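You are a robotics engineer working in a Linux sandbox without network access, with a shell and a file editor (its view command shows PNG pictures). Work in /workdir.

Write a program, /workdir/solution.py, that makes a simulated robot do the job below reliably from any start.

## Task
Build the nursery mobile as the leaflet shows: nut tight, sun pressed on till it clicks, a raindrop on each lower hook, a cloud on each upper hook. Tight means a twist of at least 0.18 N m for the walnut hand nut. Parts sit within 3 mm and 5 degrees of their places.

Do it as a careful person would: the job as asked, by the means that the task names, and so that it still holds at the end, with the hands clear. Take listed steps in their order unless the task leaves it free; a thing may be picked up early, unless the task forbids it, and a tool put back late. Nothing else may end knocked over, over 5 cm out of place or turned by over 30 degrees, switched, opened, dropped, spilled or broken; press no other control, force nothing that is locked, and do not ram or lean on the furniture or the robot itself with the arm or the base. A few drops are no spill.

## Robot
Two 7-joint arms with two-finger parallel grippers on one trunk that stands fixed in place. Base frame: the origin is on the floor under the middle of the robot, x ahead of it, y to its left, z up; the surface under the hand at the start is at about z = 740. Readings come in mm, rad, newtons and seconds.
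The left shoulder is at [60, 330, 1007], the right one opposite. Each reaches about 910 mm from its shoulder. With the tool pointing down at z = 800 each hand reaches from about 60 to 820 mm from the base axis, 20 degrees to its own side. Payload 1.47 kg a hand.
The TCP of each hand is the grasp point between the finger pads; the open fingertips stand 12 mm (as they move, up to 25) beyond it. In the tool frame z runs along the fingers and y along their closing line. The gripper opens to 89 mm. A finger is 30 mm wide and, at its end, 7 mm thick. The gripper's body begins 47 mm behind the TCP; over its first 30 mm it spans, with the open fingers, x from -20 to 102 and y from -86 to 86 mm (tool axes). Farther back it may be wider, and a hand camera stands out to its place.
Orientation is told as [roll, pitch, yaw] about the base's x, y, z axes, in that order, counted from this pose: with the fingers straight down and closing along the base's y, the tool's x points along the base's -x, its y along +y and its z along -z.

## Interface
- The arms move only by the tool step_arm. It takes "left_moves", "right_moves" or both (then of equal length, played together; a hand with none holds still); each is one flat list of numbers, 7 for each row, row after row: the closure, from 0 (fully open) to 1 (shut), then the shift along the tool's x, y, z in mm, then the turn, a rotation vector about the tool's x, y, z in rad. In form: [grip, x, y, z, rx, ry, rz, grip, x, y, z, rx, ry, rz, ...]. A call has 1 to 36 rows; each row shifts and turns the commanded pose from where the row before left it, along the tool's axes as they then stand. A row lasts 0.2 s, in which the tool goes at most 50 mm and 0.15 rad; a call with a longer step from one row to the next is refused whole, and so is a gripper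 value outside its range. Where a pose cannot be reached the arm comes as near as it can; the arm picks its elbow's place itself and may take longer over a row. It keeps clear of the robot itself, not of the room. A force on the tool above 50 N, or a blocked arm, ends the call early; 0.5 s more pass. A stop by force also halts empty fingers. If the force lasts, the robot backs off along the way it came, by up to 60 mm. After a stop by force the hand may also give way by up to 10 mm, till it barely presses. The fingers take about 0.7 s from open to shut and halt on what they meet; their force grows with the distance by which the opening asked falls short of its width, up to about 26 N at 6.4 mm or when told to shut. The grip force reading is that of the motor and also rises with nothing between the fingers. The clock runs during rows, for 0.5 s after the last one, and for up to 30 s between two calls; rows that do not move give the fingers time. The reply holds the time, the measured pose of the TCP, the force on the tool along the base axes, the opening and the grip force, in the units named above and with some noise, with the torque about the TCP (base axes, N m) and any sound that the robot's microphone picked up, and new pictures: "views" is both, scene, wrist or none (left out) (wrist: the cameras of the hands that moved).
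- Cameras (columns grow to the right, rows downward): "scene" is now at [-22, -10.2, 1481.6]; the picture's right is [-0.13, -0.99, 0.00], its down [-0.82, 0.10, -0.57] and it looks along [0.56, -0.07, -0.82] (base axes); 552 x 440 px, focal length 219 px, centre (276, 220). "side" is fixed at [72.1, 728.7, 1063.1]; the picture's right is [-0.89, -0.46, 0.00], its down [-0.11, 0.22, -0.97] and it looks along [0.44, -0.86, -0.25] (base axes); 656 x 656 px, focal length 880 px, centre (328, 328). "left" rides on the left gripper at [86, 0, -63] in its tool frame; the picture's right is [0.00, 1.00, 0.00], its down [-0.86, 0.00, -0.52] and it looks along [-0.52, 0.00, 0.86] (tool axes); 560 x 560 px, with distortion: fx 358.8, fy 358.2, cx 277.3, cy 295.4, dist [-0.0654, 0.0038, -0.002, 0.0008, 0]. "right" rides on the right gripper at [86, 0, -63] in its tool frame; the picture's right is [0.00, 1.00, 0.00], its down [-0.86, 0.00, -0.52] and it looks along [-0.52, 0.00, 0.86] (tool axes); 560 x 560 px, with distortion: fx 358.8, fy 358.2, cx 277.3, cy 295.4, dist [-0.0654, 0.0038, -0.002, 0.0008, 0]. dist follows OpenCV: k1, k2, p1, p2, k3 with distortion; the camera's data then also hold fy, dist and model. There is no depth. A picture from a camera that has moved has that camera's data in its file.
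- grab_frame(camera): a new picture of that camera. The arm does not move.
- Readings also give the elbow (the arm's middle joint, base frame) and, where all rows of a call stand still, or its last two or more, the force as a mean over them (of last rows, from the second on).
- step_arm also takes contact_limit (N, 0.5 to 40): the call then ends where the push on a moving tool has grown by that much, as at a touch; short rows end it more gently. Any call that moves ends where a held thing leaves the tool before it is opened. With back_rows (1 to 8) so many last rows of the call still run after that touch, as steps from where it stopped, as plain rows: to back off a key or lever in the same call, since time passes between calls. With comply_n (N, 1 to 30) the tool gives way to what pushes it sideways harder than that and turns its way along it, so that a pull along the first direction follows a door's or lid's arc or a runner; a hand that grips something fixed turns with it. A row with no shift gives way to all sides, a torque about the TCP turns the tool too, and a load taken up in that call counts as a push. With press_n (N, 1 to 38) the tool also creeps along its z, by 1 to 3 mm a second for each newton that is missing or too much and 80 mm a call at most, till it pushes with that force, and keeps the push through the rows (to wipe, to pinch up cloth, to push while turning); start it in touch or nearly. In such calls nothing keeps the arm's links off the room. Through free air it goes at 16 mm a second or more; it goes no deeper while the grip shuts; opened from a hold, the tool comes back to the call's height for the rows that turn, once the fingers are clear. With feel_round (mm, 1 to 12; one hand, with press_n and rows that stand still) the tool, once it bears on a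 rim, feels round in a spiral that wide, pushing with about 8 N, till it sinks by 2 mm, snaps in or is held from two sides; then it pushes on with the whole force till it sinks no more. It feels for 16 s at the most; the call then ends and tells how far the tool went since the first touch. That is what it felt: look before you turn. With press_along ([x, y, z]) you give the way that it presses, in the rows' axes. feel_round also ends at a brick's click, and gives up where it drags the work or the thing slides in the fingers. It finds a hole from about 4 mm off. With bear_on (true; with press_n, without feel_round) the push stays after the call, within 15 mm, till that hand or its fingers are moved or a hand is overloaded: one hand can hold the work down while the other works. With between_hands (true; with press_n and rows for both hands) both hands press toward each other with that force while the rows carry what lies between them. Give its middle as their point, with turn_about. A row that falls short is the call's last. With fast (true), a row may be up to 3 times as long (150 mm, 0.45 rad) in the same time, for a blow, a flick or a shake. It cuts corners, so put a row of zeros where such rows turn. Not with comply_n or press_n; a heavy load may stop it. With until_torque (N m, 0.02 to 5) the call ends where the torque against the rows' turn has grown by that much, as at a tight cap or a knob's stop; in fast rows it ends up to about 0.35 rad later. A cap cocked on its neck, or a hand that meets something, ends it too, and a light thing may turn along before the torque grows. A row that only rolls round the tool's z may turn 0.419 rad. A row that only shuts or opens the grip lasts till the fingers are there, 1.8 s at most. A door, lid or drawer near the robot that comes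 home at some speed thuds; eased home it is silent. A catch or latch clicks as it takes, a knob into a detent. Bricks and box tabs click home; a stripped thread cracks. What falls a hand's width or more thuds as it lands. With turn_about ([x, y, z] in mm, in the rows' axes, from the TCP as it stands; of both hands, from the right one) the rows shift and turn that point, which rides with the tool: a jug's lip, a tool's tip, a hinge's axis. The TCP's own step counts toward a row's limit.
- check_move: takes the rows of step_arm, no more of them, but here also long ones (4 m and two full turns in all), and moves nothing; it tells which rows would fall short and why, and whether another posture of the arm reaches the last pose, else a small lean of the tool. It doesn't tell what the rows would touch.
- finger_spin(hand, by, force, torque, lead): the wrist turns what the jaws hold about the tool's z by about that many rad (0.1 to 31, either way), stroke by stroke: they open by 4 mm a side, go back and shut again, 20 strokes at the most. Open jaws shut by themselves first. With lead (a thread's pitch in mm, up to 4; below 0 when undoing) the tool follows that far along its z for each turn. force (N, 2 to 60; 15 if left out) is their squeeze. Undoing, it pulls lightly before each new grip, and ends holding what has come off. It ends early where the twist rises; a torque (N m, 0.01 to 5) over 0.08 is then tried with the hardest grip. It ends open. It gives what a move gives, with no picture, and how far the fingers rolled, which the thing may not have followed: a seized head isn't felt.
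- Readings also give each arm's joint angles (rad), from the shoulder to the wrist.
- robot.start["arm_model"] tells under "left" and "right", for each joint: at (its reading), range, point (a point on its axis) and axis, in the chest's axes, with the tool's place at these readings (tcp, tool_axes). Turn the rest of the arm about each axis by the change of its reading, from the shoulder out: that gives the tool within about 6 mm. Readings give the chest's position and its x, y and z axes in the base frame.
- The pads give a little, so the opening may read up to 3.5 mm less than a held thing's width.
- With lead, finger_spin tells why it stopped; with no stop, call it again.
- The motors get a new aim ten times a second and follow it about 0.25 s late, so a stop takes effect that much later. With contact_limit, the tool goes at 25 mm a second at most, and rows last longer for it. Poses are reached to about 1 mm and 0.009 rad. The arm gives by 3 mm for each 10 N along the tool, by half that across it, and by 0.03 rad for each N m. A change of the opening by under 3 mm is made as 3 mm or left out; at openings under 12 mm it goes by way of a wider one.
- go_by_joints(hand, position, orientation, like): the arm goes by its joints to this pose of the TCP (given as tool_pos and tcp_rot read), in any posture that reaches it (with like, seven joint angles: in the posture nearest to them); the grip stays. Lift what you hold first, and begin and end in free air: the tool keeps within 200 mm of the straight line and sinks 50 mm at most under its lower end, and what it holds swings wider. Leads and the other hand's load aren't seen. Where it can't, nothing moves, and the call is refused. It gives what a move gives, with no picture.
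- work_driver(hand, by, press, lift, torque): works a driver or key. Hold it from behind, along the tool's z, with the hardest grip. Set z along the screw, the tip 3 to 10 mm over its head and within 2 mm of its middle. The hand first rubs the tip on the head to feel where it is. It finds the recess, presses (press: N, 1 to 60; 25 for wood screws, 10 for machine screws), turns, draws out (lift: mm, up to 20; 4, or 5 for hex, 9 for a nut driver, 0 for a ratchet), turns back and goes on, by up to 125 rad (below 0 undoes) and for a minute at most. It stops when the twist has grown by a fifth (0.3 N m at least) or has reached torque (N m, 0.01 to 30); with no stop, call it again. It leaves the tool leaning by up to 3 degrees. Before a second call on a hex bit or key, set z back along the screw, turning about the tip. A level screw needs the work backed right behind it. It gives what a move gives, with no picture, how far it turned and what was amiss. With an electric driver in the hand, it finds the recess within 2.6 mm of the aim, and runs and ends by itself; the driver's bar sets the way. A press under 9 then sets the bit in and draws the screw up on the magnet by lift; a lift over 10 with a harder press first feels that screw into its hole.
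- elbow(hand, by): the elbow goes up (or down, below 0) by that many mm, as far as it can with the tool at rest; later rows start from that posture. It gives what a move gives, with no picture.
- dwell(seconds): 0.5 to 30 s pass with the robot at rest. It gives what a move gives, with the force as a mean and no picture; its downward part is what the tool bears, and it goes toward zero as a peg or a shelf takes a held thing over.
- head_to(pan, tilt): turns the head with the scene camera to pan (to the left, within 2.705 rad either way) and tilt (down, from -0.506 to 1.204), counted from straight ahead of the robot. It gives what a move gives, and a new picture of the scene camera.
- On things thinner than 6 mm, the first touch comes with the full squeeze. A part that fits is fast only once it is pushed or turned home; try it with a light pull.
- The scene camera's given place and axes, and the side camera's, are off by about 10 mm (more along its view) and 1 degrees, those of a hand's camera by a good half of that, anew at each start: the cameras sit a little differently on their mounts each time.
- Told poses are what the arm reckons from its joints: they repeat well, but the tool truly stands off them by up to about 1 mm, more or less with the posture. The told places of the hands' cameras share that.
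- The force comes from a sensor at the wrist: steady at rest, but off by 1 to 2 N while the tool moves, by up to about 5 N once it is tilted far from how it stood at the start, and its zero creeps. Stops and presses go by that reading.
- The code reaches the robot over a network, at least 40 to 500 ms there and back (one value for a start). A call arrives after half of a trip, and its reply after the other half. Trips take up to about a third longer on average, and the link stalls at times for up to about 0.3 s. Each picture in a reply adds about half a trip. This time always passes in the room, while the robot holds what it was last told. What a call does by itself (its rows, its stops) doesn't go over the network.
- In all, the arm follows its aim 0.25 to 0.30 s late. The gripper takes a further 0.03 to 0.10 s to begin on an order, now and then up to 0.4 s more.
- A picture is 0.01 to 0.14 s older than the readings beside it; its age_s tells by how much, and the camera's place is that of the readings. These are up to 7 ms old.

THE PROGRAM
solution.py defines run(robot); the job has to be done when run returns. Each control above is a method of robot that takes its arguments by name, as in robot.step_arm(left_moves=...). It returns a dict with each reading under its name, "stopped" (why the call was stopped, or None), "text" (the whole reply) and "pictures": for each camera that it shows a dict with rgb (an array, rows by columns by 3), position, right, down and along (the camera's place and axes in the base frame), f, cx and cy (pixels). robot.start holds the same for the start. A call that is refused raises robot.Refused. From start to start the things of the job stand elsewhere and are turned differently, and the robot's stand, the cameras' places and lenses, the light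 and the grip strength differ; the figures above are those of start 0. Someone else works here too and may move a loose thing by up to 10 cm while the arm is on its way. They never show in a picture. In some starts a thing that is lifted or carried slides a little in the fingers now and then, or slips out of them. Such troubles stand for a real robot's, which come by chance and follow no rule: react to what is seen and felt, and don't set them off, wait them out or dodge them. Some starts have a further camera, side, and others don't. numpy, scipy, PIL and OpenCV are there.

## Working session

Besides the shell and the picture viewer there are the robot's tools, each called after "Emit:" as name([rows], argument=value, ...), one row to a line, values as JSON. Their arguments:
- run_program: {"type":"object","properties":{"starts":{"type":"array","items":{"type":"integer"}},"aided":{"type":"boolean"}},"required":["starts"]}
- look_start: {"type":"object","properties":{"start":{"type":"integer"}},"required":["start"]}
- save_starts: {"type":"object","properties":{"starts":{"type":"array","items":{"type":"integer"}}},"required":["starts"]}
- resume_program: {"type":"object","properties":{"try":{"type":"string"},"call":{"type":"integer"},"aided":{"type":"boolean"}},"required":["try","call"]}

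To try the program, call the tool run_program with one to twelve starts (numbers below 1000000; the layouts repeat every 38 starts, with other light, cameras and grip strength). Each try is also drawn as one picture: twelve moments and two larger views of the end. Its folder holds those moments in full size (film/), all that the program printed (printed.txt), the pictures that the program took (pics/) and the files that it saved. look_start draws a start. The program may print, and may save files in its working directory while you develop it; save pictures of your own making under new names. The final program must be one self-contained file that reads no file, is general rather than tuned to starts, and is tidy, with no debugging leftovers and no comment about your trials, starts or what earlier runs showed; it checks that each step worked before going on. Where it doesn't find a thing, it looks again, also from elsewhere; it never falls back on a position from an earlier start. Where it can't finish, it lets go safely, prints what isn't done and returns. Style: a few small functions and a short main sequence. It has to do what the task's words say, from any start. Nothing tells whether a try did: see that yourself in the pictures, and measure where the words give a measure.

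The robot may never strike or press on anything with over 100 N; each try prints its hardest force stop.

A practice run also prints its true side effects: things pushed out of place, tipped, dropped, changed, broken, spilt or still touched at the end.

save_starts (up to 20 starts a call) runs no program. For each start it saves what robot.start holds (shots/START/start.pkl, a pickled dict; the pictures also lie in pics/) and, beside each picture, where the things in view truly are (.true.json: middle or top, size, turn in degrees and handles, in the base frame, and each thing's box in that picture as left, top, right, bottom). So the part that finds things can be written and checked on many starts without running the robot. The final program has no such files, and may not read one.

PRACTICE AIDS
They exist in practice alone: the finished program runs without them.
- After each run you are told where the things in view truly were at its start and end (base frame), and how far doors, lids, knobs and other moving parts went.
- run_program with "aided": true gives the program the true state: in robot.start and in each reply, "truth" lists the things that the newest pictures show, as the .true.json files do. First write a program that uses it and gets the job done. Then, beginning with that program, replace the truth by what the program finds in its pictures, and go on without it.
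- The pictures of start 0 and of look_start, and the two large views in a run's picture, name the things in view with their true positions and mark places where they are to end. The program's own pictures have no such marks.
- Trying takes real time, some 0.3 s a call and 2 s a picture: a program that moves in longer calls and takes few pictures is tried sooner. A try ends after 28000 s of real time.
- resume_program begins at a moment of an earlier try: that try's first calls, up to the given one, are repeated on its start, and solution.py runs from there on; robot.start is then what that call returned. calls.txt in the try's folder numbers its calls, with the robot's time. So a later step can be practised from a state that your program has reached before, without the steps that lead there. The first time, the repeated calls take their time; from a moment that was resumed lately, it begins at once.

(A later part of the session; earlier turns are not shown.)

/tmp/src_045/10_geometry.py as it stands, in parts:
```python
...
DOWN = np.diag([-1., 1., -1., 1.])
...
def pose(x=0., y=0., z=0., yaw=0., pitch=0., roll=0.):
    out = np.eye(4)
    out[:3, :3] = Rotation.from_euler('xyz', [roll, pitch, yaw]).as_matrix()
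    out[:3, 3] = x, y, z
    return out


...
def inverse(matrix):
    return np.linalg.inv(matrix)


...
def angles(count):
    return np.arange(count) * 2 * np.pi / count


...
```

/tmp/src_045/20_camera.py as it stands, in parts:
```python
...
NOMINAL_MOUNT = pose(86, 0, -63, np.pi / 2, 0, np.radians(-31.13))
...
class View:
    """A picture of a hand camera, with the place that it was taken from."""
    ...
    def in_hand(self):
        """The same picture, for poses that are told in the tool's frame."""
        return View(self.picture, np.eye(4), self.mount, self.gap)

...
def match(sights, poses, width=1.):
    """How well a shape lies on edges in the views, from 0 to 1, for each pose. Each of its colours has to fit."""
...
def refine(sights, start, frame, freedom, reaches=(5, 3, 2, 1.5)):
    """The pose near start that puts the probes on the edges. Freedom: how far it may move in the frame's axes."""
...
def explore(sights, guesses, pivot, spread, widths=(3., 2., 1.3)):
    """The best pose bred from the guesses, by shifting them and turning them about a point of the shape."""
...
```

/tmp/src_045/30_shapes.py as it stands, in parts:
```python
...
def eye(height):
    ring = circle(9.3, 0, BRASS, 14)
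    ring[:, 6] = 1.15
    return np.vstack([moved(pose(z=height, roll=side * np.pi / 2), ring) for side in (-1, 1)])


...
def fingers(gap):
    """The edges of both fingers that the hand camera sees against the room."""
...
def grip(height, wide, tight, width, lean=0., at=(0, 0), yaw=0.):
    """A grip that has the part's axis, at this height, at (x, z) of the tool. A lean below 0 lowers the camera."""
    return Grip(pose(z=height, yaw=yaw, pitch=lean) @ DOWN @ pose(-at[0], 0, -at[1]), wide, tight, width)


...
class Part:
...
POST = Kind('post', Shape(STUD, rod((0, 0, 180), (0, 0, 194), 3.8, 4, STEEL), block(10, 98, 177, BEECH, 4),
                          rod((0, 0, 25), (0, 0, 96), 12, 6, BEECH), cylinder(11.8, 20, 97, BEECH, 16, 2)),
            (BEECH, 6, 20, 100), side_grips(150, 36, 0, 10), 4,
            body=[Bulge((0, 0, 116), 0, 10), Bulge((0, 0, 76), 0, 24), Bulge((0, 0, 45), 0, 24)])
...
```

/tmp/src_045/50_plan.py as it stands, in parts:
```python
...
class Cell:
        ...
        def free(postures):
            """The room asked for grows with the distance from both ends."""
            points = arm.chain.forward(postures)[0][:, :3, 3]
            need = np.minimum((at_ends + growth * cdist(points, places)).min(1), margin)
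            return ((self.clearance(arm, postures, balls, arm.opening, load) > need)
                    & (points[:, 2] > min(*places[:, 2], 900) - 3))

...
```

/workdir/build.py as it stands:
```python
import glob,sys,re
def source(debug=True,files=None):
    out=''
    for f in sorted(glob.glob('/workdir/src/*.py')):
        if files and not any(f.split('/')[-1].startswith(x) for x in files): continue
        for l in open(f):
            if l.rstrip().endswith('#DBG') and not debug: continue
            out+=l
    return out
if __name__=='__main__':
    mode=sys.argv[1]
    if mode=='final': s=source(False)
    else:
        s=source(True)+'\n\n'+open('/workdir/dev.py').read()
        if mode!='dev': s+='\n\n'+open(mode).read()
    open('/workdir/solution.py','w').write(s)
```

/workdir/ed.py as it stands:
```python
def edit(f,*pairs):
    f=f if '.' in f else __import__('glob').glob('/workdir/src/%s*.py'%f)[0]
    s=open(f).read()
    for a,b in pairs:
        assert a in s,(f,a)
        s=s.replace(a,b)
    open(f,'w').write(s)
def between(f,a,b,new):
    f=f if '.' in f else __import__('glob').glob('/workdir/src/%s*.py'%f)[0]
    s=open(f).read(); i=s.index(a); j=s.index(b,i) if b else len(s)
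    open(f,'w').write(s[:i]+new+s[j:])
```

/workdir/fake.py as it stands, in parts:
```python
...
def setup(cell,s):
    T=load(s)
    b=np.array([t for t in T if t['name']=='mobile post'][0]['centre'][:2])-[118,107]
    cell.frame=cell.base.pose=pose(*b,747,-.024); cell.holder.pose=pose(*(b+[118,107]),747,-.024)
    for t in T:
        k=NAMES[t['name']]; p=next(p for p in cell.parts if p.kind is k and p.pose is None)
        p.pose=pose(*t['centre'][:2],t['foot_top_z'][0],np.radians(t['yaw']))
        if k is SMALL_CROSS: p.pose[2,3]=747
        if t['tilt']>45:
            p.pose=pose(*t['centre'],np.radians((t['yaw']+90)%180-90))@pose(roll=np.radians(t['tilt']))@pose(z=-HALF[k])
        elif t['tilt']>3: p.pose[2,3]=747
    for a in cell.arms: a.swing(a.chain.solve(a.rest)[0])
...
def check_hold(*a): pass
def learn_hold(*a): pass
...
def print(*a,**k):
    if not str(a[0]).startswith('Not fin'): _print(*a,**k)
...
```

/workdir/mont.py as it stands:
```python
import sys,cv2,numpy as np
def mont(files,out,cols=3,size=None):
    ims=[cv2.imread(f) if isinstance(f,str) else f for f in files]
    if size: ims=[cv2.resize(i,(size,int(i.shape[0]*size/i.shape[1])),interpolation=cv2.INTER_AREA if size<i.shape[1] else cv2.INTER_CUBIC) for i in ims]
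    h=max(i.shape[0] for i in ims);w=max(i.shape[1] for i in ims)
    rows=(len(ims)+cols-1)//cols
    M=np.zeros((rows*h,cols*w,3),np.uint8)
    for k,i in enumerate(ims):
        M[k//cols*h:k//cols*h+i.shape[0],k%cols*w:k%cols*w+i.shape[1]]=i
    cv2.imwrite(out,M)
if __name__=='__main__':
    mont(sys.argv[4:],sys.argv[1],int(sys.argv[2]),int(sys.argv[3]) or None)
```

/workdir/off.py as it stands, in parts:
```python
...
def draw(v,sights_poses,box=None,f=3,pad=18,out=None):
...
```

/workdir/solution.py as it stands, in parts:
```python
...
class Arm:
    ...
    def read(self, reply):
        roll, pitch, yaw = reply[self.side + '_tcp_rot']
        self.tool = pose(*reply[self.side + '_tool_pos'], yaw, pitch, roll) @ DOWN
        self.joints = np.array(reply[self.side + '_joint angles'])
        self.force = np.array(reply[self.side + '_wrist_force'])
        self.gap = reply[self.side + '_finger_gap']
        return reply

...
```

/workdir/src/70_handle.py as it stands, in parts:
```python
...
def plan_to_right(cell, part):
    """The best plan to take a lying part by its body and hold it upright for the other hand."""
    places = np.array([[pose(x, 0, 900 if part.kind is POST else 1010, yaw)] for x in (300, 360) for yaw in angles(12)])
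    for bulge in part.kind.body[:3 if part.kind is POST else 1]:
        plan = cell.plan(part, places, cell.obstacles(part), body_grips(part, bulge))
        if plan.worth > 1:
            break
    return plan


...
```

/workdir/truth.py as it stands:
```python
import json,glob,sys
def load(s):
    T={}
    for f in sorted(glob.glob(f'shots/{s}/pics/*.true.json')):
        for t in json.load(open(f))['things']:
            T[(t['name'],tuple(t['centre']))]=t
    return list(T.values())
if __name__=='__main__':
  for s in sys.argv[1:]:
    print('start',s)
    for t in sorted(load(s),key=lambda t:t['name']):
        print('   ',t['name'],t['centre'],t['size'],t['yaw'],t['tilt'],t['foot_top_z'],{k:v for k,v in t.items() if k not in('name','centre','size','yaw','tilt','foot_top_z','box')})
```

View /tmp/a.png

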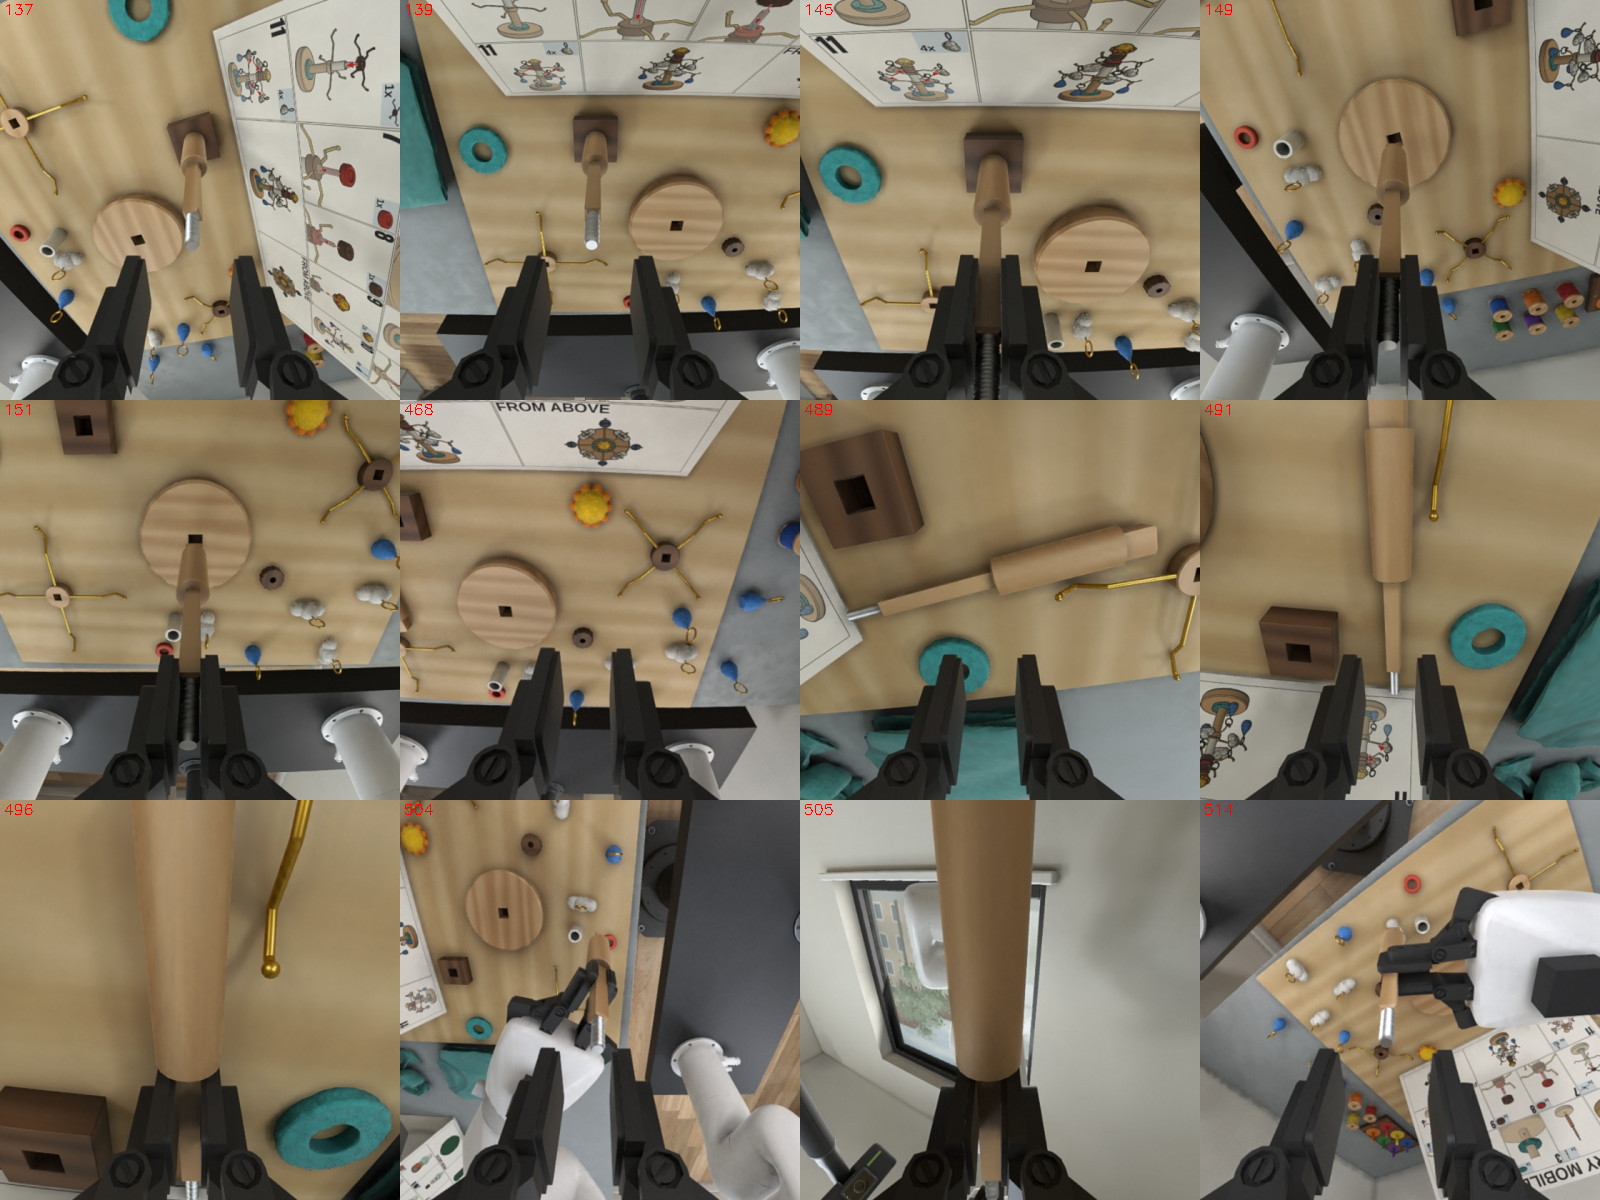

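```bash
cd /workdir; export OMP_NUM_THREADS=1; cat runs/045_start114/pics/145_left.json | head -c 900; echo; cat > t34.py <<'E'
from off import *
import json
run='runs/045_start114/pics/'
def pic(n):
    f=glob.glob(run+'%03d_*.png'%n)[0]; j=json.load(open(f[:-3]+'json')); j=j.get('camera',j) if isinstance(j.get('camera'),dict) else j
    return dict(j,rgb=cv2.imread(f)[...,::-1].copy())
sights=[]
for n,g in zip((12,15,17,20),(22,45,67,88.9)):
    v=View(pic(n),np.eye(4),NOMINAL_MOUNT,g); v.free[5:-5,5:-5]=1; sights.append((v,fingers(g)))
guesses = [pose(x, y, z) for x in range(-15, 16, 3) for y in range(-12, 13, 3) for z in range(-18, 19, 3)]
rough = explore(sights, guesses, np.zeros(3), [1.5, 1.5, 1.5, .008, .008, .008], (3, 2, 1.2, .8))
fine = refine(sights, rough, np.eye(4), [8, 8, 8, .03, .03, .03], (6, 4, 3, 2, 1.5, 1.5)); print(match(sights,fine))
mount=inverse(fine)@NOMINAL_MOUNT
def record(*a,**k): pass
class A:
    gap=10.; load=Part(POST); tool=DOWN
    def look(s): return View(pic(145),DOWN,mount,10.)
    def has(s,w): return True
ims=[]
for gi in (0,1,2):
    a=A(); a.grip=POST.grips[gi]; a.hold=inverse(a.grip.tool); a.tool=a.grip.tool; learn_hold(a)
    if match([(a.look().in_hand(),a.outline)],a.hold)<.4: continue
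    h=a.hold; ims.append(draw(a.look().in_hand(),[(a.outline,h)],box=np.array([130,130,430,530]),f=1.6))
    for n in (149,151):
        a.hold=h; v=View(pic(n),DOWN,mount,10.)
        with suppress(Trouble): check_hold(a,v)
        ims.append(draw(v.in_hand(),[(a.outline,a.hold)],box=np.array([130,130,430,530]),f=1.6))
    break
cv2.imwrite('/tmp/a.png',np.hstack(ims))
E
python t34.py
```

```text
{"position": [663.4, 97.4, 986.7], "right": [-0.02, -0.9998, -0.0005], "down": [-0.8567, 0.0169, 0.5155], "along": [-0.5155, 0.0107, -0.8568], "f": 358.8, "cx": 277.3, "cy": 295.4, "fy": 358.2, "dist": [-0.0654, 0.0038, -0.002, 0.0008, 0], "model": "radial", "age_s": 0.022}
[0.91]
  learn 0.61 0.66 [-0.7 0.2 -0. -0. -0. -0. ] 
hold post 10.00 0.38 slid 0.42 [ 1.6 -0.1 1.5 0.  0.5 -0. ] 
hold post 10.00 0.38 slid 0.57 [-0.8 -0.1 31.3 0. -0.9 -0. ] 
```

View /tmp/a.png

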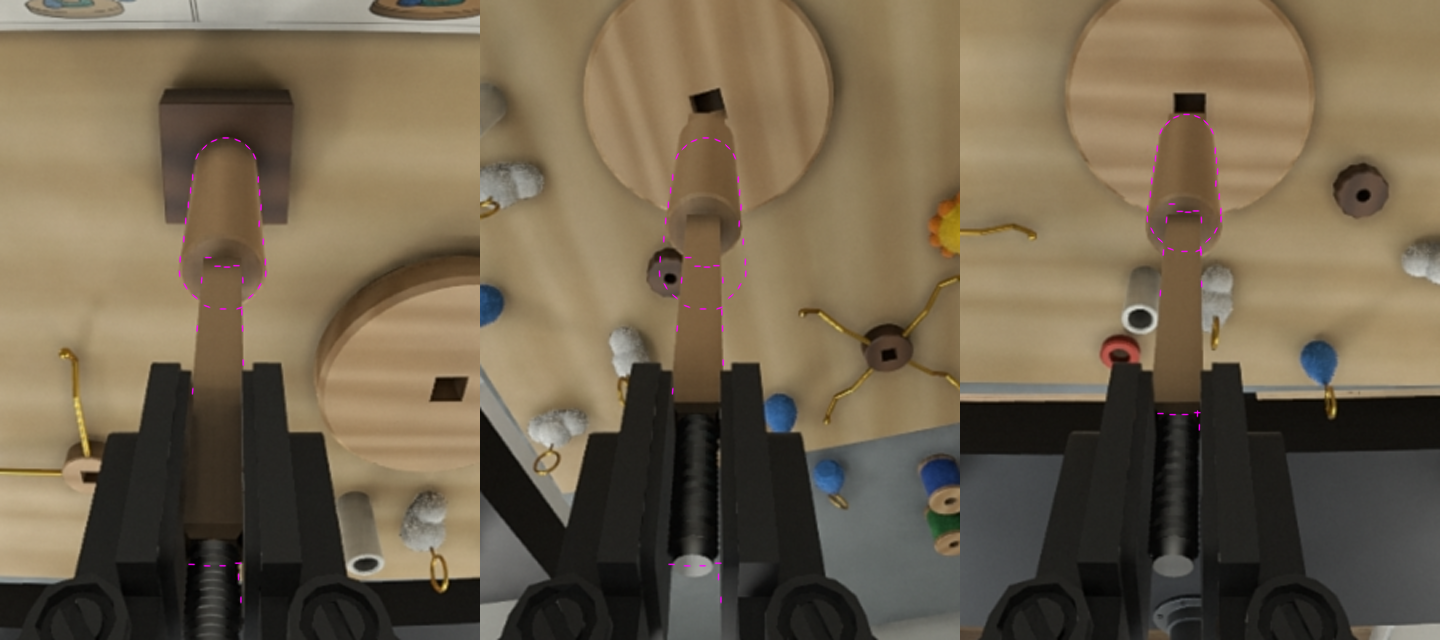

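```bash
cd /workdir; export OMP_NUM_THREADS=1; python - <<'E'
from ed import *
edit('70',('''hold it upright for the other hand."""
    places = np.array([[pose(x, 0, 900 if part.kind is POST else 1010, yaw)] for x in (300, 360) for yaw in angles(12)])
''','''hold it upright for the other hand, over the board."""
    near, height = max(300, cell.frame[0, 3] - 160), 900 if part.kind is POST else 1010
    places = np.array([[pose(x, 0, height, yaw)] for x in (near, near + 60) for yaw in angles(12)])
'''))
import pickle,json,glob
for k in range(38):
    T=[]
    for f in glob.glob('shots/%d/pics/*scene.true.json'%k): T=json.load(open(f))
    T=T if isinstance(T,list) else T.get('things',T)
    p=[t for t in T if t['name']=='mobile post']
    print(k,p and (p[0].get('centre') or p[0].get('middle')),end='; ')
E
(for k in 8 19 20 24 26; do timeout 200 python fake.py $k $((k+1)) 2>&1 | tail -2; done) > /tmp/f1.txt & (for k in 13 30 31 34 37; do timeout 200 python fake.py $k $((k+1)) 2>&1 | tail -2; done) > /tmp/f2.txt; wait; echo; cat /tmp/f1.txt /tmp/f2.txt
```

```text
0 [578.0, 99.0, 852.0]; 1 [528.0, 149.0, 852.0]; 2 [578.0, 99.0, 852.0]; 3 [578.0, 199.0, 852.0]; 4 [578.0, 99.0, 852.0]; 5 [528.0, 149.0, 852.0]; 6 [528.0, 149.0, 852.0]; 7 [528.0, 49.0, 852.0]; 8 [628.0, 99.0, 852.0]; 9 [528.0, 149.0, 852.0]; 10 [578.0, 199.0, 852.0]; 11 [578.0, 199.0, 852.0]; 12 [578.0, 199.0, 852.0]; 13 [578.0, 199.0, 852.0]; 14 [578.0, 199.0, 852.0]; 15 [528.0, 99.0, 852.0]; 16 [578.0, 199.0, 852.0]; 17 [578.0, 199.0, 852.0]; 18 [528.0, 149.0, 852.0]; 19 [628.0, 149.0, 852.0]; 20 [728.0, 149.0, 852.0]; 21 [528.0, 149.0, 852.0]; 22 [578.0, 199.0, 852.0]; 23 [578.0, 199.0, 852.0]; 24 [578.0, 249.0, 852.0]; 25 [578.0, 199.0, 852.0]; 26 [528.0, 99.0, 852.0]; 27 [628.0, 199.0, 852.0]; 28 [628.0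, 149.0, 852.0]; 29 [528.0, 199.0, 852.0]; 30 [578.0, 99.0, 852.0]; 31 [628.0, 49.0, 852.0]; 32 [578.0, 199.0, 852.0]; 33 [528.0, 149.0, 852.0]; 34 [578.0, 99.0, 852.0]; 35 [578.0, 199.0, 852.0]; 36 [628.0, 149.0, 852.0]; 37 [628.0, 99.0, 852.0]; 
8 calls 341 picks 19 low [9.09, 10.99, 14.71, 14.87] 18s []
19 calls 362 picks 20 low [9.51, 11.51, 14.08, 14.17] 25s []
20 calls 341 picks 19 low [5.63, 6.55, 10.08, 14.53] 21s []
24 calls 352 picks 20 low [11.08, 11.83, 12.97, 14.42] 22s []
26 calls 360 picks 20 low [11.51, 13.22, 14.52, 14.53] 23s []
13 calls 355 picks 20 low [9.44, 12.04, 13.87, 14.52] 21s []
30 calls 359 picks 20 low [7.85, 8.66, 14.09, 14.17] 25s []
31 calls 332 picks 19 low [6.14, 9.65, 10.96, 13.37] 19s []
34 calls 351 picks 20 low [9.41, 9.58, 11.03, 13.61] 21s []
37 calls 385 picks 22 low [9.58, 14.65, 14.67, 14.78] 25s []
```

```bash
cd /workdir; python build.py final; cp solution.py final_046.py; awk 'length>120' solution.py; python -c "import ast;ast.parse(open('solution.py').read())"
```

```text
(no output)
```

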